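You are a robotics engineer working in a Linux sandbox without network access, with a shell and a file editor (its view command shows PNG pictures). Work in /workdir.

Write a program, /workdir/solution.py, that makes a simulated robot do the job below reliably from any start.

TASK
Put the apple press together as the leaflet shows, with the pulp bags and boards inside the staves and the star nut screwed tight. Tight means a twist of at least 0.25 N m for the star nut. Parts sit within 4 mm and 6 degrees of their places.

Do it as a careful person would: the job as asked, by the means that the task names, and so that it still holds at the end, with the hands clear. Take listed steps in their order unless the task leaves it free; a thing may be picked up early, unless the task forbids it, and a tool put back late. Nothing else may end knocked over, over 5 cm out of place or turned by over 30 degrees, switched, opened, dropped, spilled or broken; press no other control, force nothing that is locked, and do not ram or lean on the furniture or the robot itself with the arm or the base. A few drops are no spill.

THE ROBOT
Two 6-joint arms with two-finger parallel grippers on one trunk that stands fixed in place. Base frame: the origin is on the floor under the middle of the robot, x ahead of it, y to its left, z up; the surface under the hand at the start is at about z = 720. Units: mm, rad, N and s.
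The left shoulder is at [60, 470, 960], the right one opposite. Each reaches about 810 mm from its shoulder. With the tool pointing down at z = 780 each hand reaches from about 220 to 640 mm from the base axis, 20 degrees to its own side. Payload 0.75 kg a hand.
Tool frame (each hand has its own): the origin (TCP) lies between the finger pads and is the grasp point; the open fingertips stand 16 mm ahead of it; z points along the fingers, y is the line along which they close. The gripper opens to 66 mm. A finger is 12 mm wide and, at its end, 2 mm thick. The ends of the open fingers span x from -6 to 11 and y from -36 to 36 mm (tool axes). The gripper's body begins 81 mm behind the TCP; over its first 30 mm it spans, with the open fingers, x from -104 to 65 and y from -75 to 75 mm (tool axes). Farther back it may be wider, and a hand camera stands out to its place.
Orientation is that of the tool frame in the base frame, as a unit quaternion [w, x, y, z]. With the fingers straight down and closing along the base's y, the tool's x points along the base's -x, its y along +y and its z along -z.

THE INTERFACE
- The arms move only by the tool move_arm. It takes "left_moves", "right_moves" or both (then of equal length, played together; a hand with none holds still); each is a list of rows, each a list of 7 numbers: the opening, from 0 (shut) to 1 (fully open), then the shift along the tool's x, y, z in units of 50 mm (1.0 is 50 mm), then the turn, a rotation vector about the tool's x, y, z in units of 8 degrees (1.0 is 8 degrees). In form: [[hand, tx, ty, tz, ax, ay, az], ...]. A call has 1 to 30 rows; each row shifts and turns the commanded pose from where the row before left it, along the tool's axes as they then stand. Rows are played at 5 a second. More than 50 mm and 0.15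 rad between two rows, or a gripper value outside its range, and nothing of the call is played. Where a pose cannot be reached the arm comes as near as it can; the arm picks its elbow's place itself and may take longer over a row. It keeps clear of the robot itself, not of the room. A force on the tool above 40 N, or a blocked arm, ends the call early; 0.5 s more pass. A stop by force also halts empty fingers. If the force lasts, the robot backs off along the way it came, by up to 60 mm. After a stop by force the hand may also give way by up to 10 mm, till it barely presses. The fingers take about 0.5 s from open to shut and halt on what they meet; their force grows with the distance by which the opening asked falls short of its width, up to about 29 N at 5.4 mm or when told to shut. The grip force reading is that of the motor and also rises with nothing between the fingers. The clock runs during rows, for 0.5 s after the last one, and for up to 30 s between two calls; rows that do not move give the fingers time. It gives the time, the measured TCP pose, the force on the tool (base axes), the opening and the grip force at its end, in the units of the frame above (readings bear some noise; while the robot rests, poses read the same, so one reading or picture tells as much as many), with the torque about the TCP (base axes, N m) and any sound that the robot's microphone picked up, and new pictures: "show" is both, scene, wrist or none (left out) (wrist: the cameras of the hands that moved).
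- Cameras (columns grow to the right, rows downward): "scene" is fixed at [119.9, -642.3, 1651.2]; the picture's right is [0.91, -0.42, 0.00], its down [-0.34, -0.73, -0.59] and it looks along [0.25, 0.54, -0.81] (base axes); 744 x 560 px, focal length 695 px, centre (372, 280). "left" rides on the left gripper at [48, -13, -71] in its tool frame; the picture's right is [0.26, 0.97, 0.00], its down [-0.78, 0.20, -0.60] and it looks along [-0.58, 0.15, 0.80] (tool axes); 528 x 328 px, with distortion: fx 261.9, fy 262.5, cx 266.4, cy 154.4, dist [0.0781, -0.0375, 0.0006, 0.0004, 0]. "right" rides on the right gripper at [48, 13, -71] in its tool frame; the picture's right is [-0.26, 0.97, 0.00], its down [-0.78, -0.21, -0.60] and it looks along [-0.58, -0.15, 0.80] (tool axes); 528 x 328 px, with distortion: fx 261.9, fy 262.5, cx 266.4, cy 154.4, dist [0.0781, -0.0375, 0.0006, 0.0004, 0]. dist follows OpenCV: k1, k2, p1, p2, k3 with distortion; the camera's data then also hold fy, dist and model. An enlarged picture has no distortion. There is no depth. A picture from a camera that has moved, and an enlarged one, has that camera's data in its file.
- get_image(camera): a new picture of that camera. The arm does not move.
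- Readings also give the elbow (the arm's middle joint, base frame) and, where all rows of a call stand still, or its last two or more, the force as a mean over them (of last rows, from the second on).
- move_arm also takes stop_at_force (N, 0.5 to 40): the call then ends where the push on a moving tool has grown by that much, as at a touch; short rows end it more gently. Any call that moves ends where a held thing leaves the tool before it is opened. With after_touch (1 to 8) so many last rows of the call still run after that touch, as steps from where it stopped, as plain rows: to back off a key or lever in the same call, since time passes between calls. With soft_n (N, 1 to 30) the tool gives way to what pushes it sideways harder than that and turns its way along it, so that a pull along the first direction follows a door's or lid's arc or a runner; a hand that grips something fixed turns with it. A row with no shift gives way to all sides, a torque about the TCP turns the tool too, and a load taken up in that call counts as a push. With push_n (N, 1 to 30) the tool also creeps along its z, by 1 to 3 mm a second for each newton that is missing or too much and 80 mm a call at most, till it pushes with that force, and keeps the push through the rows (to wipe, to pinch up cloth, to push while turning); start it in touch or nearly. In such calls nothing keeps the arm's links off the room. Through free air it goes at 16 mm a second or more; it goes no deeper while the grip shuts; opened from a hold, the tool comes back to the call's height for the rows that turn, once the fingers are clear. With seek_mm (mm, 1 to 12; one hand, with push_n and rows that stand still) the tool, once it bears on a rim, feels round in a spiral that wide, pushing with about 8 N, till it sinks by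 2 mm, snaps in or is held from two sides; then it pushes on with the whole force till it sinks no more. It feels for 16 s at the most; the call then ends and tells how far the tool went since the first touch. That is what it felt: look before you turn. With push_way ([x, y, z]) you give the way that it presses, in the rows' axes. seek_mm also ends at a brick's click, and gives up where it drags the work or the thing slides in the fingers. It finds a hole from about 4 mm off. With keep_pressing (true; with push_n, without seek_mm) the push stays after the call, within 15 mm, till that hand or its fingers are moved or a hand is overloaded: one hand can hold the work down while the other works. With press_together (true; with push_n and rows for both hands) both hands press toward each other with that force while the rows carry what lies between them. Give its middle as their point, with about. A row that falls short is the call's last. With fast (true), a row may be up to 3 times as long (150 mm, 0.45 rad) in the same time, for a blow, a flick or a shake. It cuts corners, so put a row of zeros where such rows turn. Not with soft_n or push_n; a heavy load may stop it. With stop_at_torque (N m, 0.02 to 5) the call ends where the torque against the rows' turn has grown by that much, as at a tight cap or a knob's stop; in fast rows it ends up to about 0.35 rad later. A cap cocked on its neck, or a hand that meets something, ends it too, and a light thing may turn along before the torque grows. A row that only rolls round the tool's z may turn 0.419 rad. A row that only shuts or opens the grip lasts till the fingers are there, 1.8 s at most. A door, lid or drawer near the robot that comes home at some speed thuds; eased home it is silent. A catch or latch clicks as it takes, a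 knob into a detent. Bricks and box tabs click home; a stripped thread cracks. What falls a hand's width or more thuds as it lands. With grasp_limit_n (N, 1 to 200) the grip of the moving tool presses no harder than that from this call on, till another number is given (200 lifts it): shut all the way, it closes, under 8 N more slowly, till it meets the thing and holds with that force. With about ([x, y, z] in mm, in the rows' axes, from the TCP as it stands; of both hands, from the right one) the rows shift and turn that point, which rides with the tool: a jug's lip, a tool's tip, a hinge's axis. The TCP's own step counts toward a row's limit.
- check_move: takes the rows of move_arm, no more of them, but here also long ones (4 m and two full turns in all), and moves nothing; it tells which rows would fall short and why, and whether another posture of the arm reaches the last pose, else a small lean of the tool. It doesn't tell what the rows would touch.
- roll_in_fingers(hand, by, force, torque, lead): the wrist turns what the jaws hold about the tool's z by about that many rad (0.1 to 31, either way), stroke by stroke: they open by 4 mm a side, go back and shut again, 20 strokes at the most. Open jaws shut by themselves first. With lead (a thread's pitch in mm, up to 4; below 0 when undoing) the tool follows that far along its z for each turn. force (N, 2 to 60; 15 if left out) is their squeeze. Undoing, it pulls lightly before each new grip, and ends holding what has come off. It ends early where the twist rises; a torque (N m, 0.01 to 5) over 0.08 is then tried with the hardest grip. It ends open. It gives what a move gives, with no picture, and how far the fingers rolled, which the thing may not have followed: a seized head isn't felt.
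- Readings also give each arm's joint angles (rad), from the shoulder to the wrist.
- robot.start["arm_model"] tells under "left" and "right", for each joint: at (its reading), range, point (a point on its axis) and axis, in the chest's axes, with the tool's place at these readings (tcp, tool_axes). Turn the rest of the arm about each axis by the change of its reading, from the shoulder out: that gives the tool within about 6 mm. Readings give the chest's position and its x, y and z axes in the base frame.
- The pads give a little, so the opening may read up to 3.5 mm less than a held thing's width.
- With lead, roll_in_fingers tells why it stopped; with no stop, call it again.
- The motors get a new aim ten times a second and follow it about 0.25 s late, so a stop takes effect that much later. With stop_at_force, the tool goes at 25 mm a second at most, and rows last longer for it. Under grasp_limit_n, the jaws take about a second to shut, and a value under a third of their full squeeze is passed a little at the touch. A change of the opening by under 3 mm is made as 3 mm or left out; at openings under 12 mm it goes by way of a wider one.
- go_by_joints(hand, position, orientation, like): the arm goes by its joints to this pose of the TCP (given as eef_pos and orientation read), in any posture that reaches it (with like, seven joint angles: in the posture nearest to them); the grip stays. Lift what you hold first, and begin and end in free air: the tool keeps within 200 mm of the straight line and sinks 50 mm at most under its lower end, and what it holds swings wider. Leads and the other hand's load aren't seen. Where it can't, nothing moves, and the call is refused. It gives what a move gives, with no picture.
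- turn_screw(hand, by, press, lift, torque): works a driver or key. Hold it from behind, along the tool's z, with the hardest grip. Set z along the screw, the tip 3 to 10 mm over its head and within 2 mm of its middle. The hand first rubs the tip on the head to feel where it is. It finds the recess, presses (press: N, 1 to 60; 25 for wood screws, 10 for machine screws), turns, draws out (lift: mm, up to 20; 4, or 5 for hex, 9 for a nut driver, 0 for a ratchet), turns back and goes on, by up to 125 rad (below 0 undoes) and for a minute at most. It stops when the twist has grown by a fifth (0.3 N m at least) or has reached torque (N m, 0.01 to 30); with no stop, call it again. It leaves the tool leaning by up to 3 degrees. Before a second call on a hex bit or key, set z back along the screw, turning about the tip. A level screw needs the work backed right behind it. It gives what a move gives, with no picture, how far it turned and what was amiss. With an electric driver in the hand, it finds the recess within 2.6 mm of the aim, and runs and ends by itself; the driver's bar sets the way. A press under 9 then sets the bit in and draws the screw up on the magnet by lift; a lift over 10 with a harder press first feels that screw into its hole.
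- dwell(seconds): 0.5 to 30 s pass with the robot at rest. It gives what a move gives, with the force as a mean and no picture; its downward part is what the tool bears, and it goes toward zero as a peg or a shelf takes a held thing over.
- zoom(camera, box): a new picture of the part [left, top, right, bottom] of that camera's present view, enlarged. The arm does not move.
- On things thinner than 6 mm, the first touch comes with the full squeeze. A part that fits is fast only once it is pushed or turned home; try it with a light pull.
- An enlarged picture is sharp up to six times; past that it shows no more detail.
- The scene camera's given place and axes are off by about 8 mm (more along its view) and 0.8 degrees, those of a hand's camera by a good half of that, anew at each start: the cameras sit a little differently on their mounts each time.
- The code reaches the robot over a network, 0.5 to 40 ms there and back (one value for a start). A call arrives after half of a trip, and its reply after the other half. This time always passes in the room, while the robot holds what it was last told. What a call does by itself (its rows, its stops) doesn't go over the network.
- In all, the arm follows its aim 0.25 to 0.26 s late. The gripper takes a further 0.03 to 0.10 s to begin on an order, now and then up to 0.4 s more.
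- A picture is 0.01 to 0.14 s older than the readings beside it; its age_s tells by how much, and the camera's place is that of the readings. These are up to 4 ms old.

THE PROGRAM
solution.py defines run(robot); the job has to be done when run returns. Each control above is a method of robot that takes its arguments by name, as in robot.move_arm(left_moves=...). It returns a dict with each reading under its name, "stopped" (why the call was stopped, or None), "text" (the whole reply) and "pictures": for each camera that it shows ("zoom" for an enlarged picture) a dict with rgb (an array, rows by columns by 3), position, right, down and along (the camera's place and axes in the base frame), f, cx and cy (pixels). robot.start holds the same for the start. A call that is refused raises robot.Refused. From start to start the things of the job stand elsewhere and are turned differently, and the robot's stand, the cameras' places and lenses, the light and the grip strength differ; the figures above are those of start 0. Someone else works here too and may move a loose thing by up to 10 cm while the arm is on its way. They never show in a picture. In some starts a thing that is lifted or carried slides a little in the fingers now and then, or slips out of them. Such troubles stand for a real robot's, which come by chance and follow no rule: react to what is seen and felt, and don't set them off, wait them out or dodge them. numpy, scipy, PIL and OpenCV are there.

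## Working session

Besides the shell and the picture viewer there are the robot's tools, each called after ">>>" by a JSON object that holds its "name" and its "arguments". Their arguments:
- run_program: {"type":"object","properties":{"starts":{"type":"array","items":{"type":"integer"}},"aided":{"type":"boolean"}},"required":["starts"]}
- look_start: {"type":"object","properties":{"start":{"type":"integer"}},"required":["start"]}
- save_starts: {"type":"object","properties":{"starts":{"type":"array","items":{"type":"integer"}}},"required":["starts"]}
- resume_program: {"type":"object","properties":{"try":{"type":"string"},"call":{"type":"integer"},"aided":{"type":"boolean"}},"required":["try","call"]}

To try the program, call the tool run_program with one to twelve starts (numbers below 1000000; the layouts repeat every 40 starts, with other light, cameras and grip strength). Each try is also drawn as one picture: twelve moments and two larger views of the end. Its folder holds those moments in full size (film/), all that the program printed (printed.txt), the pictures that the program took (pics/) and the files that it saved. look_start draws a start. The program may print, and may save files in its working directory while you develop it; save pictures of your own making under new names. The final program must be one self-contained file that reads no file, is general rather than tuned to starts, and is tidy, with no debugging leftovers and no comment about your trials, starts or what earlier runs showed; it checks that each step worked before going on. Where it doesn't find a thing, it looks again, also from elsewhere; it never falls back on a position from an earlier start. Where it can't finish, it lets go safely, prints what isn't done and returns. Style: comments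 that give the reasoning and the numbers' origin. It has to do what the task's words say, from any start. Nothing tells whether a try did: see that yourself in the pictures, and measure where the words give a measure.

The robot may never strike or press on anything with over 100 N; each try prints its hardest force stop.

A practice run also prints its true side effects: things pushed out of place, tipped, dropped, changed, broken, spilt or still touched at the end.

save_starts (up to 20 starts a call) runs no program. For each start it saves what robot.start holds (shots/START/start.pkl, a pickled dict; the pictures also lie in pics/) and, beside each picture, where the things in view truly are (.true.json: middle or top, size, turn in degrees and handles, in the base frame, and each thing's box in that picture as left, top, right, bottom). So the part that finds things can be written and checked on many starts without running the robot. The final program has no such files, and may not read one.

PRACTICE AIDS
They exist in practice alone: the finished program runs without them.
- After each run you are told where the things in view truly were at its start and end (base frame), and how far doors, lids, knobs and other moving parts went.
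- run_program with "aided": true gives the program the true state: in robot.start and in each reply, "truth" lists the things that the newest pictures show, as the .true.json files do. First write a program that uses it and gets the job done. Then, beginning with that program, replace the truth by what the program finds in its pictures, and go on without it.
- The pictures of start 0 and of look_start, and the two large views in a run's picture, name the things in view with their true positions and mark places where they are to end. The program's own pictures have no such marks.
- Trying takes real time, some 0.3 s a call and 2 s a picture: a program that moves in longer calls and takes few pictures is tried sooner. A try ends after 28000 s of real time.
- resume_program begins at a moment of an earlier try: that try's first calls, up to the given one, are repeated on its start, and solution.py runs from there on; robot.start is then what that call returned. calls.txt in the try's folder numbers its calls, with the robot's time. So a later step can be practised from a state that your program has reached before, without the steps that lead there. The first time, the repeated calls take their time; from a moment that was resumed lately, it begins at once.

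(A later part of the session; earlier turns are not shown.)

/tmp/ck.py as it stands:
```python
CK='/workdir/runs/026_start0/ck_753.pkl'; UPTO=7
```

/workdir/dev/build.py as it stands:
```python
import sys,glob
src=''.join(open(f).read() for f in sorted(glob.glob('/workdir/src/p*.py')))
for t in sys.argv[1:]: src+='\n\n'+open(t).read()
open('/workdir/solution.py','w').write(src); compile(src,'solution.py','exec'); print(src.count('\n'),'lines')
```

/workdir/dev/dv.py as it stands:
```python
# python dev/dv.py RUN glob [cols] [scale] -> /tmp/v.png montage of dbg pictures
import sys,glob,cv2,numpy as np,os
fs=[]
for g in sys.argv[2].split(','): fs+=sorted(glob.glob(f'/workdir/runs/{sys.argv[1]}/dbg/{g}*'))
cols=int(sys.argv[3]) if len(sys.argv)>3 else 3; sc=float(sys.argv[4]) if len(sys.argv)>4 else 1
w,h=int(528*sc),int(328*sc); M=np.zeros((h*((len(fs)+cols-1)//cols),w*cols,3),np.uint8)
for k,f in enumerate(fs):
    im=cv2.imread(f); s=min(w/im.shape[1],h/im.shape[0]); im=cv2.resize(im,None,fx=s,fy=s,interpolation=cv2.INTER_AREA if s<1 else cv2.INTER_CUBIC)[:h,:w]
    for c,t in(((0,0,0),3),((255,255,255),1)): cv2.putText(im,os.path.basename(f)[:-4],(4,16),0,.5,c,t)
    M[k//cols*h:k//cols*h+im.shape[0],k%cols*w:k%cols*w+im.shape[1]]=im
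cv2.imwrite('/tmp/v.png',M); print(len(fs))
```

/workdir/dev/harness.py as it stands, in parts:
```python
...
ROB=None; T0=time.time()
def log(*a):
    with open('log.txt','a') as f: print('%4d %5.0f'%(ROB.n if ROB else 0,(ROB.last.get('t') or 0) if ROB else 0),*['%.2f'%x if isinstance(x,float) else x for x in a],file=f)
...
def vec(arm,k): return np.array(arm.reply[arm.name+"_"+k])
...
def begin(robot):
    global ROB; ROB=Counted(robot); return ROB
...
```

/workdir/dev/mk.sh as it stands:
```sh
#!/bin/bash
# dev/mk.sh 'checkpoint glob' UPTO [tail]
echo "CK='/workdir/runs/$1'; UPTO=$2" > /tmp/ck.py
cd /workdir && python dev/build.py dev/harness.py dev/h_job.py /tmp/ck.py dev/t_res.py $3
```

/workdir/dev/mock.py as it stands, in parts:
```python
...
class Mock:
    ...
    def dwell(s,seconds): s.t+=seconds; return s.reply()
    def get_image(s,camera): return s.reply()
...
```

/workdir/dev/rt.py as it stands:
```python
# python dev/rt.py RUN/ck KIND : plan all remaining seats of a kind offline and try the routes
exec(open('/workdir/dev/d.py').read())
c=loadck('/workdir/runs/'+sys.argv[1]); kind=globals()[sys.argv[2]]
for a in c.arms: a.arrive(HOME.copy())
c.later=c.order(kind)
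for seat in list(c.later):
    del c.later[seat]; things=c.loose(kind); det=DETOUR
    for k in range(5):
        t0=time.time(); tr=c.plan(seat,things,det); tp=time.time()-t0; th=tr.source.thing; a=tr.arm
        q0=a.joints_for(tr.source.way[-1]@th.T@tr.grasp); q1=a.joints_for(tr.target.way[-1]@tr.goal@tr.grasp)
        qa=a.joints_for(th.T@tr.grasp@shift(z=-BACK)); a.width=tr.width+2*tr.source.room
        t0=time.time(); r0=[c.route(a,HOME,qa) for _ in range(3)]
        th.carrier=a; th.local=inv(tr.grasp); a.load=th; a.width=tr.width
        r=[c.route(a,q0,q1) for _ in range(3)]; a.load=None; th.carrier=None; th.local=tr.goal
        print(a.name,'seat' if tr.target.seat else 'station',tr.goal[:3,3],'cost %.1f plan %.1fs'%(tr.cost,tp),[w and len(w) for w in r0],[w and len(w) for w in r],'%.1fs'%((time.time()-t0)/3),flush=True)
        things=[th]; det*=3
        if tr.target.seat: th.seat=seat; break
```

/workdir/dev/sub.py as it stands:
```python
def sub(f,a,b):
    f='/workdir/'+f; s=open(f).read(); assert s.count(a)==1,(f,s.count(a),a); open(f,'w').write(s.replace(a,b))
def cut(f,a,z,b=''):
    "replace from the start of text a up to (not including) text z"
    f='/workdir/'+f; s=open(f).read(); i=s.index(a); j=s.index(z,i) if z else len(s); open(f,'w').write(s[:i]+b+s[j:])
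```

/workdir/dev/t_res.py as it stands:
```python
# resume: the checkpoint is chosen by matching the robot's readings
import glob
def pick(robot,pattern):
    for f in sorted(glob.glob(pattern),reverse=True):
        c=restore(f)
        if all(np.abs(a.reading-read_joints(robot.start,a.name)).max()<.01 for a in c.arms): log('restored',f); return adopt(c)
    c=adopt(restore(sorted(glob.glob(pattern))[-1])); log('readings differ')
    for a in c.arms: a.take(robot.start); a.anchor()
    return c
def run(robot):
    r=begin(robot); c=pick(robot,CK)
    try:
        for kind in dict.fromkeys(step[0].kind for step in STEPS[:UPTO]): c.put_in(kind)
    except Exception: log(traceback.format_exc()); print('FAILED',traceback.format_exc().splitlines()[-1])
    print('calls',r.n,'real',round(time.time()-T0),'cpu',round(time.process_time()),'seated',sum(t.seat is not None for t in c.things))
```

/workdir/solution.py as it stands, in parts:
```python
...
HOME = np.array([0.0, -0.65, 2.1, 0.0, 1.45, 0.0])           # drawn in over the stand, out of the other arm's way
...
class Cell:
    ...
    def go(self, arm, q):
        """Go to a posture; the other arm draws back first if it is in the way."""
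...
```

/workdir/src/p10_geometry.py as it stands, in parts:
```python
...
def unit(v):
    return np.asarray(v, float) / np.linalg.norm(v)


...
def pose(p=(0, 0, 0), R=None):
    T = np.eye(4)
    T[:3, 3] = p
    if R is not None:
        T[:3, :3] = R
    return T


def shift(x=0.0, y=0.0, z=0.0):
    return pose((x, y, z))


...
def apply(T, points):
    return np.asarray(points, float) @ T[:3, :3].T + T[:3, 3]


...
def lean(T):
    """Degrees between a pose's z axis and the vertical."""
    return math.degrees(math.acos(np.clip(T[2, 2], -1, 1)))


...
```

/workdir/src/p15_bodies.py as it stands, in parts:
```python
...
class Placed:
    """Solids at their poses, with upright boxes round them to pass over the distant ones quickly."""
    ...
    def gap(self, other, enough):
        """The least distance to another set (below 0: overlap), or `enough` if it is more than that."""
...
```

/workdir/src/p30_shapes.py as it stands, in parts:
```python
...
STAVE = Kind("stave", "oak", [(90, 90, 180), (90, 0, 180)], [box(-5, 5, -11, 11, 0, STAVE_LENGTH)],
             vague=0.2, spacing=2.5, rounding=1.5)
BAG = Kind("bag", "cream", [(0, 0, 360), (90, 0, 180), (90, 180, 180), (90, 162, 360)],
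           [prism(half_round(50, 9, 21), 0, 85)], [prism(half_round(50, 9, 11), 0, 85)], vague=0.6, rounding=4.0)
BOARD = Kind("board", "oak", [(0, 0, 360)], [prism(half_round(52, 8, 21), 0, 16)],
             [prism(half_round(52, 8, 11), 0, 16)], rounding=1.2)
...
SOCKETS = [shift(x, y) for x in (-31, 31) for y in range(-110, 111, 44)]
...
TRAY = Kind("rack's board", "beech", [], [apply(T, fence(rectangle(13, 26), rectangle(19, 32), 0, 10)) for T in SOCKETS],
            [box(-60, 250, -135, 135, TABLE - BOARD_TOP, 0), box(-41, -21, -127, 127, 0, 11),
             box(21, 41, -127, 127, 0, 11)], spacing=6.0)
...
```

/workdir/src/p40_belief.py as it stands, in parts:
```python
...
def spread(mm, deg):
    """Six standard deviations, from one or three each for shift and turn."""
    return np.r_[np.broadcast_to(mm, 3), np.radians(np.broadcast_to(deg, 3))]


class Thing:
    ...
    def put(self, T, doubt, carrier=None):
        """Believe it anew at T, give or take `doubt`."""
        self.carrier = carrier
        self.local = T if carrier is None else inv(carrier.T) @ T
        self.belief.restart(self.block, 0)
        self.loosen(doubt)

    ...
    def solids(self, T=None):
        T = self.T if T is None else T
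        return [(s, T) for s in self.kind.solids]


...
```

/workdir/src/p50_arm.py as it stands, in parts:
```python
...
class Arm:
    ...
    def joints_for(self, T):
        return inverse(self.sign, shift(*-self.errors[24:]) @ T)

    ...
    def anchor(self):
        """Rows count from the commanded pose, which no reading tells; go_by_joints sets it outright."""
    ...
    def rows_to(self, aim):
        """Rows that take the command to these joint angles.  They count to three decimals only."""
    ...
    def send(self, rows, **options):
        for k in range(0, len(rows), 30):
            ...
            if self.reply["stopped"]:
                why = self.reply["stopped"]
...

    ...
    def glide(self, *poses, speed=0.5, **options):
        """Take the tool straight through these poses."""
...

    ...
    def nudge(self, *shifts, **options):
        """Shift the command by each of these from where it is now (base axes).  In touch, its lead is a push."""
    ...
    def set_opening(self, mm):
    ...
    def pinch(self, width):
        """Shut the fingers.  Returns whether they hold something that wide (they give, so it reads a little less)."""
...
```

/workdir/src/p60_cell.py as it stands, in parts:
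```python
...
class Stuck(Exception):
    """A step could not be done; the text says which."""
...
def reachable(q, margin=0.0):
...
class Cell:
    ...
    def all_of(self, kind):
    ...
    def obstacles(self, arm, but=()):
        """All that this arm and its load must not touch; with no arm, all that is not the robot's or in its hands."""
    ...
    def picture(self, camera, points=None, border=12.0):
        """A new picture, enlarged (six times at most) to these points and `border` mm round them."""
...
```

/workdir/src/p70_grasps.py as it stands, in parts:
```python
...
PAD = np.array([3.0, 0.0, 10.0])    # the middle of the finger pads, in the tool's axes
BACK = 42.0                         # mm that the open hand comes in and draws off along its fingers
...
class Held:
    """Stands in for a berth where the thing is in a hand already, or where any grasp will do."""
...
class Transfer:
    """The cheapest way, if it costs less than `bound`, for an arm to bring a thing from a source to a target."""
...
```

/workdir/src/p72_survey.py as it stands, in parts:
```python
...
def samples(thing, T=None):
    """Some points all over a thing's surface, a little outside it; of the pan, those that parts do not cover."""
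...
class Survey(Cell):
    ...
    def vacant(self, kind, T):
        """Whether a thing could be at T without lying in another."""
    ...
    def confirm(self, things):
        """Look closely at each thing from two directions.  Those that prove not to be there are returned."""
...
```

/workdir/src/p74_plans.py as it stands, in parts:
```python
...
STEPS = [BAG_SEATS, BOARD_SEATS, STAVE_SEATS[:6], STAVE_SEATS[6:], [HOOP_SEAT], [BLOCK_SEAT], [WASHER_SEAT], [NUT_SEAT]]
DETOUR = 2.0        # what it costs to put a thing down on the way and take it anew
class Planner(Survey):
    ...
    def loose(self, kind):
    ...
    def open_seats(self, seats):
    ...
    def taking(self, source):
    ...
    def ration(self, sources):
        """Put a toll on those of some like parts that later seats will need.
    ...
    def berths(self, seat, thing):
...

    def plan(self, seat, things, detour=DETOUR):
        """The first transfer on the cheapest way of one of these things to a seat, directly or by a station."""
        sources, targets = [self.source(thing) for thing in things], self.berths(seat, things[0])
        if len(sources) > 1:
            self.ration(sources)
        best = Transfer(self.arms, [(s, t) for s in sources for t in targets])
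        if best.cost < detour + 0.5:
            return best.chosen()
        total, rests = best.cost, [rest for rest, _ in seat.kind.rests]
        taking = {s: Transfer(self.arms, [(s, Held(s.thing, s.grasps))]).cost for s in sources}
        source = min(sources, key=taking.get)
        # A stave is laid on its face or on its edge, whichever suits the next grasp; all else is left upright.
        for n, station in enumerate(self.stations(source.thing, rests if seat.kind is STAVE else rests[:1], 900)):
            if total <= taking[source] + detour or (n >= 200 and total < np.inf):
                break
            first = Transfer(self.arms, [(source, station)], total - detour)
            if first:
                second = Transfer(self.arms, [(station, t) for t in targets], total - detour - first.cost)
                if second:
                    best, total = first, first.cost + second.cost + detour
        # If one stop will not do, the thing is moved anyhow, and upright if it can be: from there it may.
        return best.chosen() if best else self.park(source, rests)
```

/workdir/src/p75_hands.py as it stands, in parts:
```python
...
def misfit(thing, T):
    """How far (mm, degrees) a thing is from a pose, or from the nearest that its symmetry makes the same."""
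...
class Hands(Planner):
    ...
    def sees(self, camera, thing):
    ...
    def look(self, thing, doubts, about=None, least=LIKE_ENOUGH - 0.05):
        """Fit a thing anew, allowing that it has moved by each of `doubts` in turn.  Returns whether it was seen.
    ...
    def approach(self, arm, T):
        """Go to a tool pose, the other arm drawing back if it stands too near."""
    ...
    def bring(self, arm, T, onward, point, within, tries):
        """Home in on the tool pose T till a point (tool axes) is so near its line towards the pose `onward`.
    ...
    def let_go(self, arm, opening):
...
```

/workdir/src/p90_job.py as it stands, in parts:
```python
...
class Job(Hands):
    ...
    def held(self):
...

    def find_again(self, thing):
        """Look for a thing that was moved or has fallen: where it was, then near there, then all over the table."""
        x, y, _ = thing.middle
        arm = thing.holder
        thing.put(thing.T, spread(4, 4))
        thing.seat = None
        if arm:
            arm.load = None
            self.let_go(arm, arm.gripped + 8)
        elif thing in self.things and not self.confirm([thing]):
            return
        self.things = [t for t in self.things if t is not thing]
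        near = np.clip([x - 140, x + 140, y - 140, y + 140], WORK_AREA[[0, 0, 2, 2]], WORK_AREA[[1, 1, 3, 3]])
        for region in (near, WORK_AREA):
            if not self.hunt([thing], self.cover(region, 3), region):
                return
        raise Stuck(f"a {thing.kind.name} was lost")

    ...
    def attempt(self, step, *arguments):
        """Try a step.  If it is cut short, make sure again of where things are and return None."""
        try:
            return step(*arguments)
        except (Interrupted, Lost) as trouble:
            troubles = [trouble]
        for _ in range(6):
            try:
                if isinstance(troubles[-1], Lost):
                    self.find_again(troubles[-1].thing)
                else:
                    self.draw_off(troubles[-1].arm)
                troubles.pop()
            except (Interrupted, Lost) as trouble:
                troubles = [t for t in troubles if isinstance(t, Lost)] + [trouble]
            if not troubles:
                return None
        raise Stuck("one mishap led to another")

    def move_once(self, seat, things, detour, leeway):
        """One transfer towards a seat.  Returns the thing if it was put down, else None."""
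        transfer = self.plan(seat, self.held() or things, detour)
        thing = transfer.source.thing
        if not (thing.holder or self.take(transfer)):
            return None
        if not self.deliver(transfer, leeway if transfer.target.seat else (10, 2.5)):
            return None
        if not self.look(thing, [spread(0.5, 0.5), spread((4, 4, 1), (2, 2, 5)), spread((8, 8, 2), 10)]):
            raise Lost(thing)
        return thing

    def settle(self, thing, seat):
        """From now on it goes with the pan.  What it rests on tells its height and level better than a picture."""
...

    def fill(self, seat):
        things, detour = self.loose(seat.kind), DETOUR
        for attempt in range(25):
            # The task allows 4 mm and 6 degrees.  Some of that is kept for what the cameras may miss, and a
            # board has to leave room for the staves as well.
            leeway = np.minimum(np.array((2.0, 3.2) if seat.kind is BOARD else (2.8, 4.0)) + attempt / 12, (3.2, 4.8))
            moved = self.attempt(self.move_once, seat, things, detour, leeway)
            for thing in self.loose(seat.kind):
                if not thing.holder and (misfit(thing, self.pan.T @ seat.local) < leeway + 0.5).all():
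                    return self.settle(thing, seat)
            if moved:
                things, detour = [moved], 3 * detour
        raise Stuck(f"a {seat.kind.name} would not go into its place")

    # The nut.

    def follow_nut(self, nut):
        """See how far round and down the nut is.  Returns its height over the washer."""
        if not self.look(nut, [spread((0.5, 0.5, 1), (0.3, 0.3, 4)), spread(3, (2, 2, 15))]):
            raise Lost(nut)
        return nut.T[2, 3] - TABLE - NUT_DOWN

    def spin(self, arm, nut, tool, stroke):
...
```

```bash
cd /workdir; cat > /tmp/e4.py <<'EOF'
exec(open('/workdir/dev/sub.py').read())
cut('src/p74_plans.py','    def plan(self, seat, things','        best = Transfer(self.arms, [(s, t) for s in sources','''    def plan(self, seat, things, detour=DETOUR, whim=0.0):
        """The first transfer on the cheapest way of one of these things to a seat, directly or by a station.

        Random tolls of up to `whim` keep a choice that has failed from being made over and over.
        """
        sources, targets = [self.source(thing) for thing in things], self.berths(seat, things[0])
        if len(sources) > 1:
            self.ration(sources)
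        for source in sources:
            source.toll += self.random.uniform(0, whim, len(source.grasps.costs))
        for target in targets:
            target.toll += self.random.uniform(0, whim)
''')
sub('src/p74_plans.py','''{s: Transfer(self.arms, [(s, Held(s.thing, s.grasps))]).cost for s in sources}''','''{s: self.taking(s) for s in sources}''')
cut('src/p90_job.py','    def find_again(self, thing):','        near = np.clip(','''    def haunts(self, thing):
        """The hollows under a thing into which it may have dropped: its seats, and the sockets of the staves."""
        places = [self.pan.T @ seat.local for step in STEPS for seat in self.open_seats(step) if seat.kind is thing.kind]
        if thing.kind is STAVE:
            places += [T for T in self.all_of(TRAY)[0].T @ SOCKETS if self.vacant(STAVE, T)]
        aside = [np.linalg.norm((apply(T, thing.kind.mesh.middle) - thing.middle)[:2]) for T in places]
        return [places[k] for k in np.argsort(aside)[:2] if aside[k] < 25]

    def find_again(self, thing):
        """Look for a thing that was moved or has fallen: where it was, then near there, then all over the table."""
        x, y, _ = thing.middle
        arm, thing.seat = thing.holder, None
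        places = [thing.T] if thing in self.things and not arm else []
        self.things = [t for t in self.things if t is not thing]
        if arm:
            thing.put(thing.T, spread(4, 4))
            arm.load = None
            self.let_go(arm, arm.gripped + 8)
        for T in places or self.haunts(thing):
            thing.put(T, spread(4, 4))
            self.things.append(thing)
            if not self.confirm([thing]):
                return
            self.things.remove(thing)
''')
sub('src/p90_job.py','''            return step(*arguments)
        except (Interrupted, Lost) as trouble:
            troubles = [trouble]
''','''            return step(*arguments)
        except Stuck as trouble:
            print("Trying another way:", trouble)
            return None
        except (Interrupted, Lost) as trouble:
            troubles = [trouble]
''')
sub('src/p90_job.py','''    def move_once(self, seat, things, detour, leeway):''','''    def move_once(self, seat, things, detour, whim, leeway):''')
sub('src/p90_job.py','''self.held() or things, detour)''','''self.held() or things, detour, whim)''')
cut('src/p90_job.py','    def fill(self, seat):','    # The nut.','''    def fill(self, seat):
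        things, stops, failures = self.loose(seat.kind), 0, 0
        for attempt in range(25):
            # The task allows 4 mm and 6 degrees.  Some of that is kept for what the cameras may miss, and a
            # board has to leave room for the staves as well.
            leeway = np.minimum(np.array((2.0, 3.2) if seat.kind is BOARD else (2.8, 4.0)) + attempt / 12, (3.2, 4.8))
            # Each stop makes another less welcome, lest a part be passed to and fro; a hold that keeps failing is given up.
            detour = -DETOUR if self.held() and failures % 6 == 5 else DETOUR * 3 ** min(stops, 3)
            moved = self.attempt(self.move_once, seat, things, detour, min(0.4 * failures, 1.5), leeway)
            for thing in self.loose(seat.kind):
                if not thing.holder and (misfit(thing, self.pan.T @ seat.local) < leeway + 0.5).all():
                    return self.settle(thing, seat)
            things, stops, failures = ([moved], stops + 1, 0) if moved else (things, stops, failures + 1)
        raise Stuck(f"a {seat.kind.name} would not go into its place")

''')
EOF
python /tmp/e4.py; sed -n 1,50p src/p90_job.py; python dev/rt.py 043_start12/ck_751.pkl HOOP
```

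```text
# --------------------------------------------------------------------- job

NUT_DOWN = 171.5        # the washer's top, over the table
TWIST = 0.45            # N m beyond the joints' friction.  The task asks 0.25; at about 1.1 the whole press turns.
FREE_RUN = rad(1200)    # the nut has 4 1/4 turns to go, so after its first stroke it surely runs free this far
CREEP = rad(4)          # a tight nut's twist grows by 0.1 N m a degree, so such a step cannot turn the press


class Job(Hands):
    """The leaflet's steps, each part checked in its place before the next."""

    def __init__(self, robot):
        super().__init__(robot)
        self.tight, self.turned = False, 0.0
        self.friction = [0.15]      # the torques read on the nut while it ran free

    def held(self):
        return [arm.load for arm in self.arms if arm.load]

    def haunts(self, thing):
        """The hollows under a thing into which it may have dropped: its seats, and the sockets of the staves."""
        places = [self.pan.T @ seat.local for step in STEPS for seat in self.open_seats(step) if seat.kind is thing.kind]
        if thing.kind is STAVE:
            places += [T for T in self.all_of(TRAY)[0].T @ SOCKETS if self.vacant(STAVE, T)]
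        aside = [np.linalg.norm((apply(T, thing.kind.mesh.middle) - thing.middle)[:2]) for T in places]
        return [places[k] for k in np.argsort(aside)[:2] if aside[k] < 25]

    def find_again(self, thing):
        """Look for a thing that was moved or has fallen: where it was, then near there, then all over the table."""
        x, y, _ = thing.middle
        arm, thing.seat = thing.holder, None
        places = [thing.T] if thing in self.things and not arm else []
        self.things = [t for t in self.things if t is not thing]
        if arm:
            thing.put(thing.T, spread(4, 4))
            arm.load = None
            self.let_go(arm, arm.gripped + 8)
        for T in places or self.haunts(thing):
            thing.put(T, spread(4, 4))
            self.things.append(thing)
            if not self.confirm([thing]):
                return
            self.things.remove(thing)
        near = np.clip([x - 140, x + 140, y - 140, y + 140], WORK_AREA[[0, 0, 2, 2]], WORK_AREA[[1, 1, 3, 3]])
        for region in (near, WORK_AREA):
            if not self.hunt([thing], self.cover(region, 3), region):
                return
        raise Stuck(f"a {thing.kind.name} was lost")
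left station [538.17  77.7  729.  ] cost 0.5 plan 3.0s [2, 2, 2] [3, 3, 3] 0.0s
right seat [ 488.97 -160.32  852.14] cost 1.1 plan 0.0s [3, 3, 4] [4, 3, 3] 0.4s
```

```bash
cd /workdir; cat > dev/x_bag.py <<'EOF'
def snap(c,tag,th):
    for cam in c.cameras:
        if c.sees(cam,th)>0.1:
            p=c.picture(cam,samples(th),40); cv2.imwrite('dbg/%04d_snap_%s_%s.jpg'%(ROB.n,tag,cam.name),p.rgb[...,::-1])
def state(tag,arm,th):
    r=ROB.get_image(camera='scene'); tr=[t for t in r.get('truth') or [] if th.kind.name in t['name']]
    t=min(tr,key=lambda t:np.linalg.norm(np.array(t['centre'])-th.middle)) if tr else None
    log(tag,'w',float(arm.width),'tool',arm.tool[:3,3],'lead',arm.lead,'F',vec(arm,'wrist_force'),'truth',t and (t['centre'],t['yaw'],t['tilt']))
def run(robot):
    r=begin(robot); c=pick(robot,CK); os.makedirs('dbg',exist_ok=True)
    try:
        bag=max(c.loose(BAG),key=lambda t:lean(t.T)); arm=c.arms[1]; log('bag',bag.middle,bag.T[:3,:3])
        c.go(c.arms[0],HOME)
        for ytip in (38.3,41.5):
            best=None
            for sy in (1,-1):
                ahead=-Y; y=sy*X; R=np.c_[np.cross(y,ahead),y,ahead]; G=pose(np.array([0,ytip+6,42.5])-R@PAD,R)
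                q=arm.joints_for(bag.T@G)
                if reachable(q) and (best is None or abs(q[5])<best[0]): best=abs(q[5]),G
            G=best[1]; arm.set_opening(66); arm.anchor()
            c.approach(arm,bag.T@G@shift(z=-BACK)); c.look(bag,[spread((1,1,.3),(.3,.3,1)),spread((6,6,1),(1,1,8))])
            tool=bag.T@G
            for short in (14,0):
                arm.glide(tool@shift(z=-short),speed=.35); c.bring(arm,tool@shift(z=-short),tool@shift(z=10),PAD,1.2,3)
            state('before',arm,bag); snap(c,'before',bag)
            arm.nudge(-3*Z,-6*Z); state('pressed',arm,bag)
            arm.pinch(60); state('pinched',arm,bag); snap(c,'pinched',bag)
            arm.glide(shift(z=20)@arm.tool,shift(z=40)@arm.tool,speed=.2,gain=0); state('lifted',arm,bag); snap(c,'lifted',bag)
            ROB.dwell(seconds=3); arm.send(arm.rows_to(arm.aim)); state('waited',arm,bag)
            arm.glide(shift(z=-40)@arm.tool,speed=.2,gain=0); arm.set_opening(66); arm.glide(shift(z=50)@arm.tool)
    except Exception: log(traceback.format_exc()); print('FAILED',traceback.format_exc().splitlines()[-1])
EOF
dev/mk.sh '042_start7/ck_100.pkl' 0 dev/x_bag.py
```

```text
2802 lines
```

>>> {"name": "resume_program", "arguments": {"try": "042_start7", "call": 100, "aided": true}}

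```text
start 7: the program ran to its end; ended at 209 s after 28 calls; force stops 1, the hardest at 45 N; side effects: none; picture: runs/044_start7/film.png
truly, at the start (base frame, mm): apple press pan middle [475.0, 73.0, 810.0], turned -85.0 degrees; oak stave middle [372.0, 440.0, 789.0], turned -90.0 degrees; oak stave middle [372.0, 396.0, 789.0], turned -90.0 degrees; oak stave middle [372.0, 352.0, 789.0], turned -90.0 degrees; oak stave middle [372.0, 308.0, 789.0], turned -90.0 degrees; oak stave middle [372.0, 264.0, 789.0], turned -90.0 degrees; oak stave middle [372.0, 220.0, 789.0], turned -90.0 degrees; oak stave middle [434.0, 440.0, 789.0], turned -90.0 degrees; oak stave middle [434.0, 352.0, 789.0], turned -90.0 degrees; oak stave middle [434.0, 308.0, 789.0], turned -90.0 degrees; oak stave middle [434.0, 264.0, 789.0], turned -90.0 degrees; oak stave middle [434.0, 220.0, 789.0], turned -90.0 degrees; basket hoop middle [555.0, 407.0, 751.0], turned 18.0 degrees; pulp bag middle [351.0, -83.0, 771.0], turned 0.0 degrees; half-round pressing board middle [574.0, -142.0, 737.0], turned -87.0 degrees; pulp bag middle [367.0, -427.0, 741.0], turned 18.0 degrees
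truly, at the end (base frame, mm): apple press pan middle [475.0, 73.0, 810.0], turned -85.0 degrees; oak stave middle [372.0, 440.0, 789.0], turned -90.0 degrees; oak stave middle [372.0, 396.0, 789.0], turned -90.0 degrees; oak stave middle [372.0, 352.0, 789.0], turned -90.0 degrees; oak stave middle [372.0, 308.0, 789.0], turned -90.0 degrees; oak stave middle [372.0, 264.0, 789.0], turned -90.0 degrees; oak stave middle [372.0, 220.0, 789.0], turned -90.0 degrees; oak stave middle [434.0, 440.0, 789.0], turned -90.0 degrees; oak stave middle [434.0, 396.0, 789.0], turned -90.0 degrees; oak stave middle [434.0, 352.0, 789.0], turned -90.0 degrees; oak stave middle [434.0, 308.0, 789.0], turned -90.0 degrees; oak stave middle [434.0, 264.0, 789.0], turned -90.0 degrees; oak stave middle [434.0, 220.0, 789.0], turned -90.0 degrees; basket hoop middle [555.0, 407.0, 751.0], turned 18.0 degrees; pulp bag middle [351.0, -83.0, 771.0], turned 0.0 degrees; half-round pressing board middle [574.0, -142.0, 737.0], turned -87.0 degrees
FAILED <run_path>.Interrupted: stopped in row 7 (right hand): the force on the tool passed its limit at 45 N (the readings are from after the stop); the commanded pose is now the measured one
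```

```bash
cd /workdir; cut -c1-250 runs/044_start7/log.txt | head -30; python dev/dv.py 044_start7 '*snap*' 4 0.6
```

```text
 100   178 restored /workdir/runs/042_start7/ck_100.pkl
 100   178 bag [ 365.15 -430.29  739.41] [[ 0.95  0.03  0.3 ]
 [ 0.3   0.04 -0.95]
 [-0.04  1.    0.03]]
 105     0   fit 1 pan s like 0.75 score 0.80 col 0.83 n 876 surp 1.3 moved [-0.06  0.16  0.  ] [-0.    0.    0.04]
 107     0   fit 2 bag sr like 0.64 score 0.75 col 0.89 n 223 surp 4.2 moved [1.55 0.63 1.26] [ 1.46 -2.69 -0.44]
 109   191 bring (tool axes) [ 0.23 -1.96  0.24] -> [-0.25 -0.59  0.7 ] 1
 110   192 bring (tool axes) [-0.26 -0.38 -0.93] -> [-0.26 -0.38 -0.93] 0
 111     0 before w 66.00 tool [ 365.44 -433.44  766.02] lead 0.37 F [-0.3  0.3  7.2] truth ([351.0, -83.0, 771.0], 0.0, 0)
 115     0 pressed w 66.00 tool [ 365.45 -433.42  765.09] lead 5.44 F [-5.4 -1.9 28.5] truth ([351.0, -83.0, 771.0], 0.0, 0)
 117     0 pinched w 65.30 tool [ 365.38 -433.57  764.86] lead 5.21 F [-6.2 -1.6 35.3] truth ([351.0, -83.0, 771.0], 0.0, 0)
 121     0 lifted w 0.00 tool [ 367.4  -433.45  806.08] lead 1.34 F [-0.4  0.1 -3.9] truth ([351.0, -83.0, 771.0], 0.0, 0)
 126     0 waited w 0.00 tool [ 369.85 -433.15  807.91] lead 3.34 F [-0.1  0.1 -4.1] truth ([351.0, -83.0, 771.0], 0.0, 0)
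 127   208 STOP move_arm stopped in row 7 (right hand): the force on the tool passed its limit at 45 N (the readings are from after the stop); the commanded pose is now the measured one
 128   209 Traceback (most recent call last):
  File "solution.py", line 2801, in run
    arm.glide(shift(z=-40)@arm.tool,speed=.2,gain=0); arm.set_opening(66); arm.glide(shift(z=50)@arm.tool)
    ~~~~~~~~~^^^^^^^^^^^^^^^^^^^^^^^^^^^^^^^^^^^^^^^
  File "solution.py", line 1098, in glide
    self.follow([q for A, B in zip(poses, poses[1:]) for q in self.line(A, B, speed)], **options)
    ~~~~~~~~~~~^^^^^^^^^^^^^^^^^^^^^^^^^^^^^^^^^^^^^^^^^^^^^^^^^^^^^^^^^^^^^^^^^^^^^^^^^^^^^^^^^^
  File "solution.py", line 1074, in follow
    self.send(self.rows_through(path), **options)
    ~~~~~~~~~^^^^^^^^^^^^^^^^^^^^^^^^^^^^^^^^^^^^
  File "solution.py", line 1069, in send
    raise Interrupted(self, why)
<run_path>.Interrupted: stopped in row 7 (right hand): the force on the tool passed its limit at 45 N (the readings are from after the stop); the commanded pose is now the measured one

6
```

View /tmp/v.png

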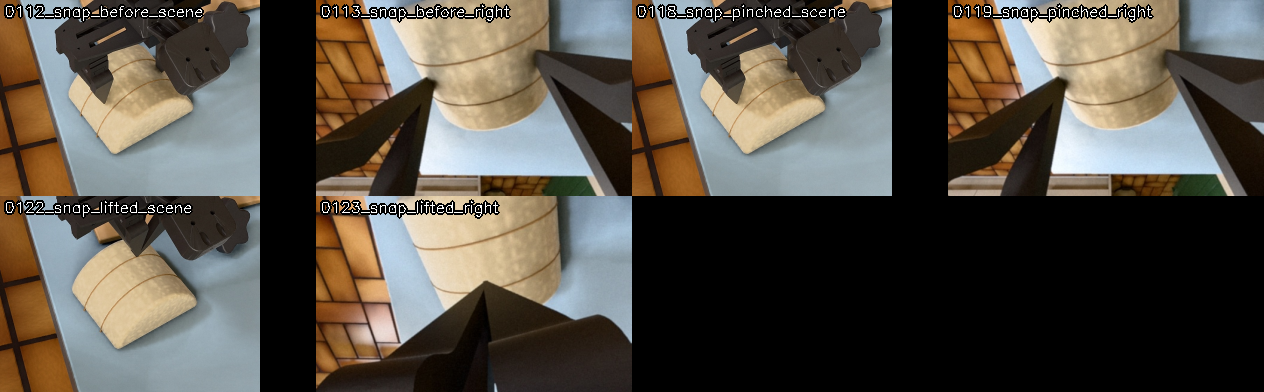

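```bash
cd /workdir; python - <<'EOF'
s=open('dev/x_bag.py').read()
open('dev/x_lib.py','w').write(s[:s.index('def run')]+'''
def tipgrasp(arm,th,p1,p2,ahead):
    "fingertips' inner edges at p1, p2 (thing axes)"
    p1,p2=np.array(p1,float),np.array(p2,float); best=None
    for sy in(1,-1):
        y=sy*unit(p1-p2); z=unit(ahead-y*(y@ahead)); R=np.c_[np.cross(y,z),y,z]; G=pose((p1+p2)/2-R@[3,0,16],R)
        q=arm.joints_for(th.T@G); gap=Placed(arm.solids(q,60)[2:]).gap(C.obstacles(arm,[th]),20); log('q',q,'gap',gap)
        if reachable(q) and gap>4 and (best is None or abs(q[5])<best[0]): best=abs(q[5]),G
    return best[1],np.linalg.norm(p1-p2)
def relook(c,th): return c.look(th,[spread((1,1,.3),(.3,.3,1)),spread((6,6,1),(1,1,8)),spread((20,20,1),(1,1,15))])
''')
EOF
cat > dev/x_bag.py <<'EOF'
def run(robot):
    global C
    r=begin(robot); C=c=pick(robot,CK); os.makedirs('dbg',exist_ok=True)
    try:
        bag=max(c.loose(BAG),key=lambda t:lean(t.T)); arm=c.arms[1]; log('bag',bag.middle,bag.T[:3,:3])
        c.go(c.arms[0],HOME)
        for tag,p1,p2,ahead,op in (('asym',(38.3,31.2,42.5),(-26.3,41.3,42.5),-Y,66),('end',(0,22,85),(0,49.4,57.6),-Y-Z,48)):
            G,w=tipgrasp(arm,bag,p1,p2,ahead); arm.set_opening(op); arm.anchor()
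            c.approach(arm,bag.T@G@shift(z=-BACK)); relook(c,bag)
            tool=bag.T@G
            for short in (14,0):
                arm.glide(tool@shift(z=-short),speed=.35); c.bring(arm,tool@shift(z=-short),tool@shift(z=10),PAD,1.2,3)
            state('before',arm,bag); snap(c,tag+'before',bag)
            if tag=='asym': arm.nudge(-1.5*Z,-3*Z); state('pressed',arm,bag)
            arm.pinch(w); state('pinched %.1f'%w,arm,bag); snap(c,tag+'pinched',bag)
            arm.glide(shift(z=10)@arm.tool,shift(z=25)@arm.tool,speed=.15,gain=0); state('lifted',arm,bag); snap(c,tag+'lifted',bag)
            if arm.width>10:
                ROB.dwell(seconds=3); arm.send(arm.rows_to(arm.aim)); state('waited',arm,bag); arm.glide(shift(z=-25)@arm.tool,speed=.2,gain=0)
            arm.set_opening(66); arm.glide(arm.tool@shift(z=-50)); relook(c,bag)
        # sliding pivot
        G,w=tipgrasp(arm,bag,(10,36,85),(-10,36,85),-Y-Z); arm.set_opening(20); arm.anchor()
        c.approach(arm,bag.T@G@shift(z=-BACK)); relook(c,bag); T=bag.T; tool=T@G; ax=unit(T[:3,2]*[1,1,0])
        arm.glide(pose(8*ax)@tool,speed=.35); c.bring(arm,pose(8*ax)@tool,tool,PAD,1.5,3); snap(c,'piv0',bag)
        arm.glide(pose(-4*ax)@tool,speed=.1,gain=0)
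        for k,(a,h) in enumerate(((14,10),(28,22),(44,34))):
            arm.glide(pose(-a*ax+h*Z)@tool,speed=.12,gain=0); state('pivot',arm,bag); snap(c,'piv%d'%(k+1),bag)
    except Exception: log(traceback.format_exc()); print('FAILED',traceback.format_exc().splitlines()[-1])
EOF
dev/mk.sh '042_start7/ck_100.pkl' 0 "dev/x_lib.py dev/x_bag.py"
```

```text
2818 lines
```

>>> {"name": "resume_program", "arguments": {"try": "042_start7", "call": 100, "aided": true}}

```text
start 7: the program ran to its end; ended at 195 s after 20 calls; force stops 0; side effects: none; picture: runs/045_start7/film.png
truly, at the start (base frame, mm): apple press pan middle [475.0, 73.0, 810.0], turned -85.0 degrees; oak stave middle [372.0, 440.0, 789.0], turned -90.0 degrees; oak stave middle [372.0, 396.0, 789.0], turned -90.0 degrees; oak stave middle [372.0, 352.0, 789.0], turned -90.0 degrees; oak stave middle [372.0, 308.0, 789.0], turned -90.0 degrees; oak stave middle [372.0, 264.0, 789.0], turned -90.0 degrees; oak stave middle [372.0, 220.0, 789.0], turned -90.0 degrees; oak stave middle [434.0, 440.0, 789.0], turned -90.0 degrees; oak stave middle [434.0, 352.0, 789.0], turned -90.0 degrees; oak stave middle [434.0, 308.0, 789.0], turned -90.0 degrees; oak stave middle [434.0, 264.0, 789.0], turned -90.0 degrees; oak stave middle [434.0, 220.0, 789.0], turned -90.0 degrees; basket hoop middle [555.0, 407.0, 751.0], turned 18.0 degrees; pulp bag middle [351.0, -83.0, 771.0], turned 0.0 degrees; half-round pressing board middle [574.0, -142.0, 737.0], turned -87.0 degrees; pulp bag middle [367.0, -427.0, 741.0], turned 18.0 degrees
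truly, at the end (base frame, mm): apple press pan middle [475.0, 73.0, 810.0], turned -85.0 degrees; oak stave middle [372.0, 440.0, 789.0], turned -90.0 degrees; oak stave middle [372.0, 396.0, 789.0], turned -90.0 degrees; oak stave middle [372.0, 352.0, 789.0], turned -90.0 degrees; oak stave middle [372.0, 308.0, 789.0], turned -90.0 degrees; oak stave middle [372.0, 264.0, 789.0], turned -90.0 degrees; oak stave middle [372.0, 220.0, 789.0], turned -90.0 degrees; oak stave middle [434.0, 440.0, 789.0], turned -90.0 degrees; oak stave middle [434.0, 396.0, 789.0], turned -90.0 degrees; oak stave middle [434.0, 352.0, 789.0], turned -90.0 degrees; oak stave middle [434.0, 308.0, 789.0], turned -90.0 degrees; oak stave middle [434.0, 264.0, 789.0], turned -90.0 degrees; oak stave middle [434.0, 220.0, 789.0], turned -90.0 degrees; basket hoop middle [555.0, 407.0, 751.0], turned 18.0 degrees; pulp bag middle [351.0, -83.0, 771.0], turned 0.0 degrees; half-round pressing board middle [574.0, -142.0, 737.0], turned -87.0 degrees
FAILED <run_path>.Interrupted: stopped in row 4 (right hand): the held thing left the tool; the commanded pose is now the measured one
```

```bash
cd /workdir; cut -c1-250 runs/045_start7/log.txt | head -20; python dev/dv.py 045_start7 '*snap*' 2 1
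```

```text
 100   178 restored /workdir/runs/042_start7/ck_100.pkl
 100   178 bag [ 365.15 -430.29  739.41] [[ 0.95  0.03  0.3 ]
 [ 0.3   0.04 -0.95]
 [-0.04  1.    0.03]]
 101   182 q [ 0.16  0.45  2.09 -0.08  0.8   1.48] gap 20
 101   182 q [ 0.18  0.45  2.09 -0.07  0.79 -1.64] gap 20
 105     0   fit 1 pan s like 0.76 score 0.81 col 0.76 n 563 surp 1.3 moved [-0.06  0.16  0.  ] [-0.    0.    0.05]
 107     0   fit 2 bag sr like 0.63 score 0.75 col 0.92 n 219 surp 4.7 moved [0.81 1.11 1.28] [ 1.47 -2.54 -0.36]
 107     0   fit 3 bag sr like 0.60 score 0.75 col 0.92 n 223 surp 3.7 moved [0.58 0.92 1.54] [ 1.98 -2.57 -0.27]
 108   189 bring (tool axes) [ 0.6  -0.59  0.53] -> [ 0.6  -0.59  0.53] 0
 109   190 bring (tool axes) [-0.34  0.75 -2.46] -> [-0.34  0.75 -2.46] 0
 110     0 before w 66.00 tool [ 374.45 -430.11  765.24] lead 1.17 F [ 2.6  1.3 12. ] truth ([351.0, -83.0, 771.0], 0.0, 0)
 114     0 pressed w 66.00 tool [ 374.11 -430.35  764.47] lead 3.39 F [ 2.4  0.1 21.4] truth ([351.0, -83.0, 771.0], 0.0, 0)
 116     0 pinched 65.4 w 65.30 tool [ 374.75 -430.37  764.93] lead 3.85 F [ 0.5  0.5 22.6] truth ([351.0, -83.0, 771.0], 0.0, 0)
 119   195 STOP move_arm stopped in row 4 (right hand): the held thing left the tool; the commanded pose is now the measured one
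 120   195 Traceback (most recent call last):
  File "solution.py", line 2807, in run
    arm.glide(shift(z=10)@arm.tool,shift(z=25)@arm.tool,speed=.15,gain=0); state('lifted',arm,bag); snap(c,tag+'lifted',bag)
    ~~~~~~~~~^^^^^^^^^^^^^^^^^^^^^^^^^^^^^^^^^^^^^^^^^^^^^^^^^^^^^^^^^^^^
  File "solution.py", line 1098, in glide
4
```

View /tmp/v.png

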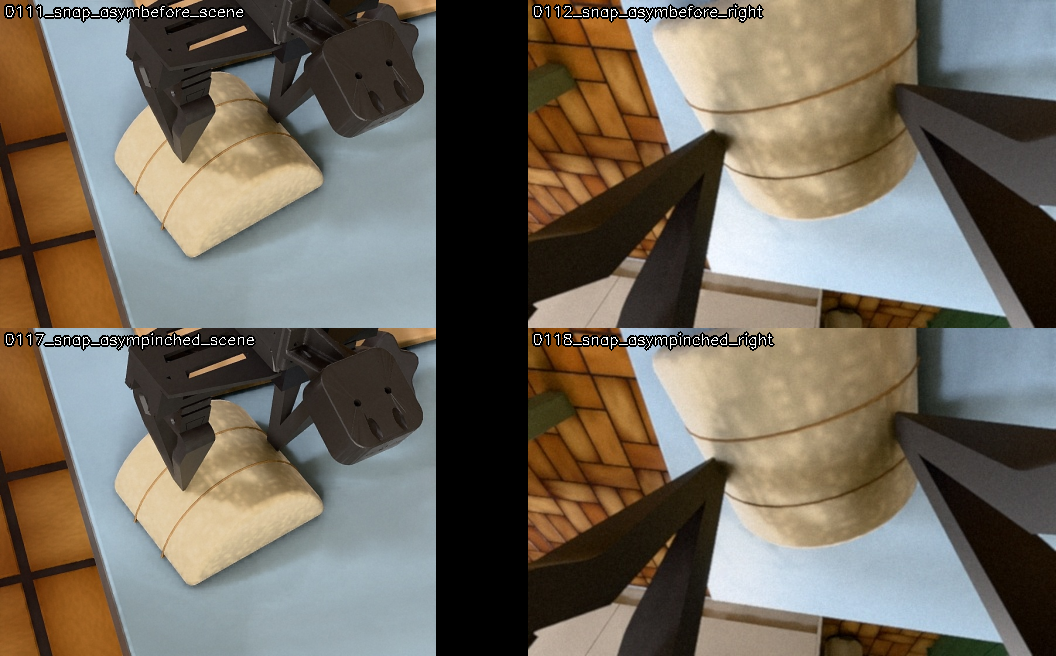

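```bash
cd /workdir; cat > dev/x_bag.py <<'EOF'
def run(robot):
    global C
    r=begin(robot); C=c=pick(robot,CK); os.makedirs('dbg',exist_ok=True)
    try:
        bag=max(c.loose(BAG),key=lambda t:lean(t.T)); arm=c.arms[1]; log('bag',bag.middle,bag.T[:3,:3])
        c.go(c.arms[0],HOME)
        for tag,p1,p2,ahead,op in (('end',(0,22,85),(0,49.4,57.6),-Y-Z,48),):
            G,w=tipgrasp(arm,bag,p1,p2,ahead); arm.set_opening(op); arm.anchor()
            c.approach(arm,bag.T@G@shift(z=-BACK)); relook(c,bag)
            tool=bag.T@G
            for short in (14,0):
                arm.glide(tool@shift(z=-short),speed=.35); c.bring(arm,tool@shift(z=-short),tool@shift(z=10),PAD,1.2,3)
            state('before',arm,bag); snap(c,tag+'before',bag)
            arm.pinch(w); state('pinched %.1f'%w,arm,bag); snap(c,tag+'pinched',bag)
            try: arm.glide(shift(z=10)@arm.tool,shift(z=25)@arm.tool,speed=.15,gain=0); state('lifted',arm,bag); snap(c,tag+'lifted',bag)
            except Interrupted: arm.set_opening(40); arm.width=0
            if arm.width>10:
                ROB.dwell(seconds=3); arm.send(arm.rows_to(arm.aim)); state('waited',arm,bag); arm.glide(shift(z=-25)@arm.tool,speed=.2,gain=0)
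            arm.glide(arm.tool@shift(z=-50)); relook(c,bag)
        # sliding pivot
        G,w=tipgrasp(arm,bag,(10,36,85),(-10,36,85),-Y-Z); arm.set_opening(20); arm.anchor()
        c.approach(arm,bag.T@G@shift(z=-BACK)); relook(c,bag); T=bag.T; tool=T@G; ax=unit(T[:3,2]*[1,1,0])
        arm.glide(pose(8*ax)@tool,speed=.35); c.bring(arm,pose(8*ax)@tool,tool,PAD,1.5,3); snap(c,'piv0',bag)
        arm.glide(pose(-4*ax)@tool,speed=.1,gain=0)
        for k,(a,h) in enumerate(((14,6),(28,14),(44,24),(60,36))):
            arm.glide(pose(-a*ax+h*Z)@tool,speed=.12,gain=0); state('pivot',arm,bag); snap(c,'piv%d'%(k+1),bag)
    except Exception: log(traceback.format_exc()); print('FAILED',traceback.format_exc().splitlines()[-1])
EOF
dev/mk.sh '042_start7/ck_100.pkl' 0 "dev/x_lib.py dev/x_bag.py"
```

```text
2818 lines
```

>>> {"name": "resume_program", "arguments": {"try": "042_start7", "call": 100}}

```text
start 7: the program ran to its end; ended at 216 s after 49 calls; force stops 0; side effects: none; picture: runs/046_start7/film.png
truly, at the start (base frame, mm): apple press pan middle [475.0, 73.0, 810.0], turned -85.0 degrees; oak stave middle [372.0, 440.0, 789.0], turned -90.0 degrees; oak stave middle [372.0, 396.0, 789.0], turned -90.0 degrees; oak stave middle [372.0, 352.0, 789.0], turned -90.0 degrees; oak stave middle [372.0, 308.0, 789.0], turned -90.0 degrees; oak stave middle [372.0, 264.0, 789.0], turned -90.0 degrees; oak stave middle [372.0, 220.0, 789.0], turned -90.0 degrees; oak stave middle [434.0, 440.0, 789.0], turned -90.0 degrees; oak stave middle [434.0, 352.0, 789.0], turned -90.0 degrees; oak stave middle [434.0, 308.0, 789.0], turned -90.0 degrees; oak stave middle [434.0, 264.0, 789.0], turned -90.0 degrees; oak stave middle [434.0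, 220.0, 789.0], turned -90.0 degrees; basket hoop middle [555.0, 407.0, 751.0], turned 18.0 degrees; pulp bag middle [351.0, -83.0, 771.0], turned 0.0 degrees; half-round pressing board middle [574.0, -142.0, 737.0], turned -87.0 degrees; pulp bag middle [367.0, -427.0, 741.0], turned 18.0 degrees
truly, at the end (base frame, mm): apple press pan middle [475.0, 73.0, 810.0], turned -85.0 degrees; oak stave middle [372.0, 440.0, 789.0], turned -90.0 degrees; oak stave middle [372.0, 396.0, 789.0], turned -90.0 degrees; oak stave middle [372.0, 352.0, 789.0], turned -90.0 degrees; oak stave middle [372.0, 308.0, 789.0], turned -90.0 degrees; oak stave middle [372.0, 264.0, 789.0], turned -90.0 degrees; oak stave middle [372.0, 220.0, 789.0], turned -90.0 degrees; oak stave middle [434.0, 440.0, 789.0], turned -90.0 degrees; oak stave middle [434.0, 396.0, 789.0], turned -90.0 degrees; oak stave middle [434.0, 352.0, 789.0], turned -90.0 degrees; oak stave middle [434.0, 308.0, 789.0], turned -90.0 degrees; oak stave middle [434.0, 264.0, 789.0], turned -90.0 degrees; oak stave middle [434.0, 220.0, 789.0], turned -90.0 degrees; basket hoop middle [555.0, 407.0, 751.0], turned 18.0 degrees; pulp bag middle [351.0, -82.0, 771.0], turned 0.0 degrees; half-round pressing board middle [574.0, -141.0, 737.0], turned -87.0 degrees
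```

```bash
cd /workdir; cut -c1-200 runs/046_start7/log.txt | head -32; python dev/dv.py 046_start7 '*snap*scene*' 4 0.75
```

```text
 100   178 restored /workdir/runs/042_start7/ck_100.pkl
 100   178 bag [ 365.15 -430.29  739.41] [[ 0.95  0.03  0.3 ]
 [ 0.3   0.04 -0.95]
 [-0.04  1.    0.03]]
 101   182 q [-0.34  0.66  1.95  0.62  1.16  2.07] gap 20
 101   182 q [-0.33  0.67  1.93  0.62  1.17 -1.06] gap 20
 105     0   fit 1 pan s like 0.74 score 0.80 col 0.84 n 932 surp 1.3 moved [-0.06  0.16  0.  ] [-0.    0.    0.04]
 107     0   fit 2 bag sr like 0.61 score 0.73 col 0.96 n 177 surp 2.7 moved [1.15 0.41 0.63] [ 1.1  -1.52 -0.21]
 108   190 bring (tool axes) [ 0.82 -0.    0.21] -> [ 0.82 -0.    0.21] 0
 110   193 bring (tool axes) [ 0.28 -1.18 -1.54] -> [-0.66  0.03 -0.24] 1
 111     0 before w 47.90 tool [ 381.18 -467.48  757.92] lead 0.10 F [ 2.2 -1.7  2.5] truth None
 115     0 pinched 38.7 w 18.40 tool [ 382.53 -470.41  765.83] lead 8.14 F [-2.3 -5.2 22.8] truth None
 118   196 STOP move_arm stopped in row 4 (right hand): the held thing left the tool; the commanded pose is now the measured one
 123     0   fit 3 pan r like 0.48 score 0.78 col 0.87 n 375 surp 0.8 moved [-0.02 -0.04 -0.01] [-0.  0. -0.]
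 124     0   fit 4 bag sr like 0.58 score 0.73 col 0.96 n 180 surp 6.7 moved [-0.07  6.72  0.36] [ 0.36 -0.6  -1.13]
 124     0   fit 5 bag sr like 0.64 score 0.74 col 0.96 n 180 surp 2.1 moved [ 0.03  8.74 -0.05] [ 0.58 -1.01 -1.21]
 124     0 q [-0.38  0.67  1.95  0.66  1.15  0.44] gap 18.60
 124     0 q [-0.37  0.65  1.96  0.66  1.15 -2.7 ] gap 20
 129     0   fit 6 bag sr like 0.59 score 0.72 col 0.92 n 176 surp 1.9 moved [-0.29 -0.08  0.5 ] [0.11 0.2  0.15]
 130   207 bring (tool axes) [-0.14 -0.42 -0.26] -> [-0.14 -0.42 -0.26] 0
 135     0 pivot w 20.10 tool [ 378.03 -465.37  764.17] lead 2.40 F [ 4.9 -2.8 -4.3] truth None
 139     0 pivot w 20.20 tool [ 374.3  -454.33  771.48] lead 1.70 F [ 4.2 -4.7 -2.8] truth None
 143     0 pivot w 20.10 tool [ 368.32 -433.8   782.12] lead 2.26 F [ 4.1 -1.1 -4.4] truth None
 147     0 pivot w 20.10 tool [ 364.36 -419.25  793.95] lead 2.11 F [ 5.7 -1.1 -3. ] truth None
7
```

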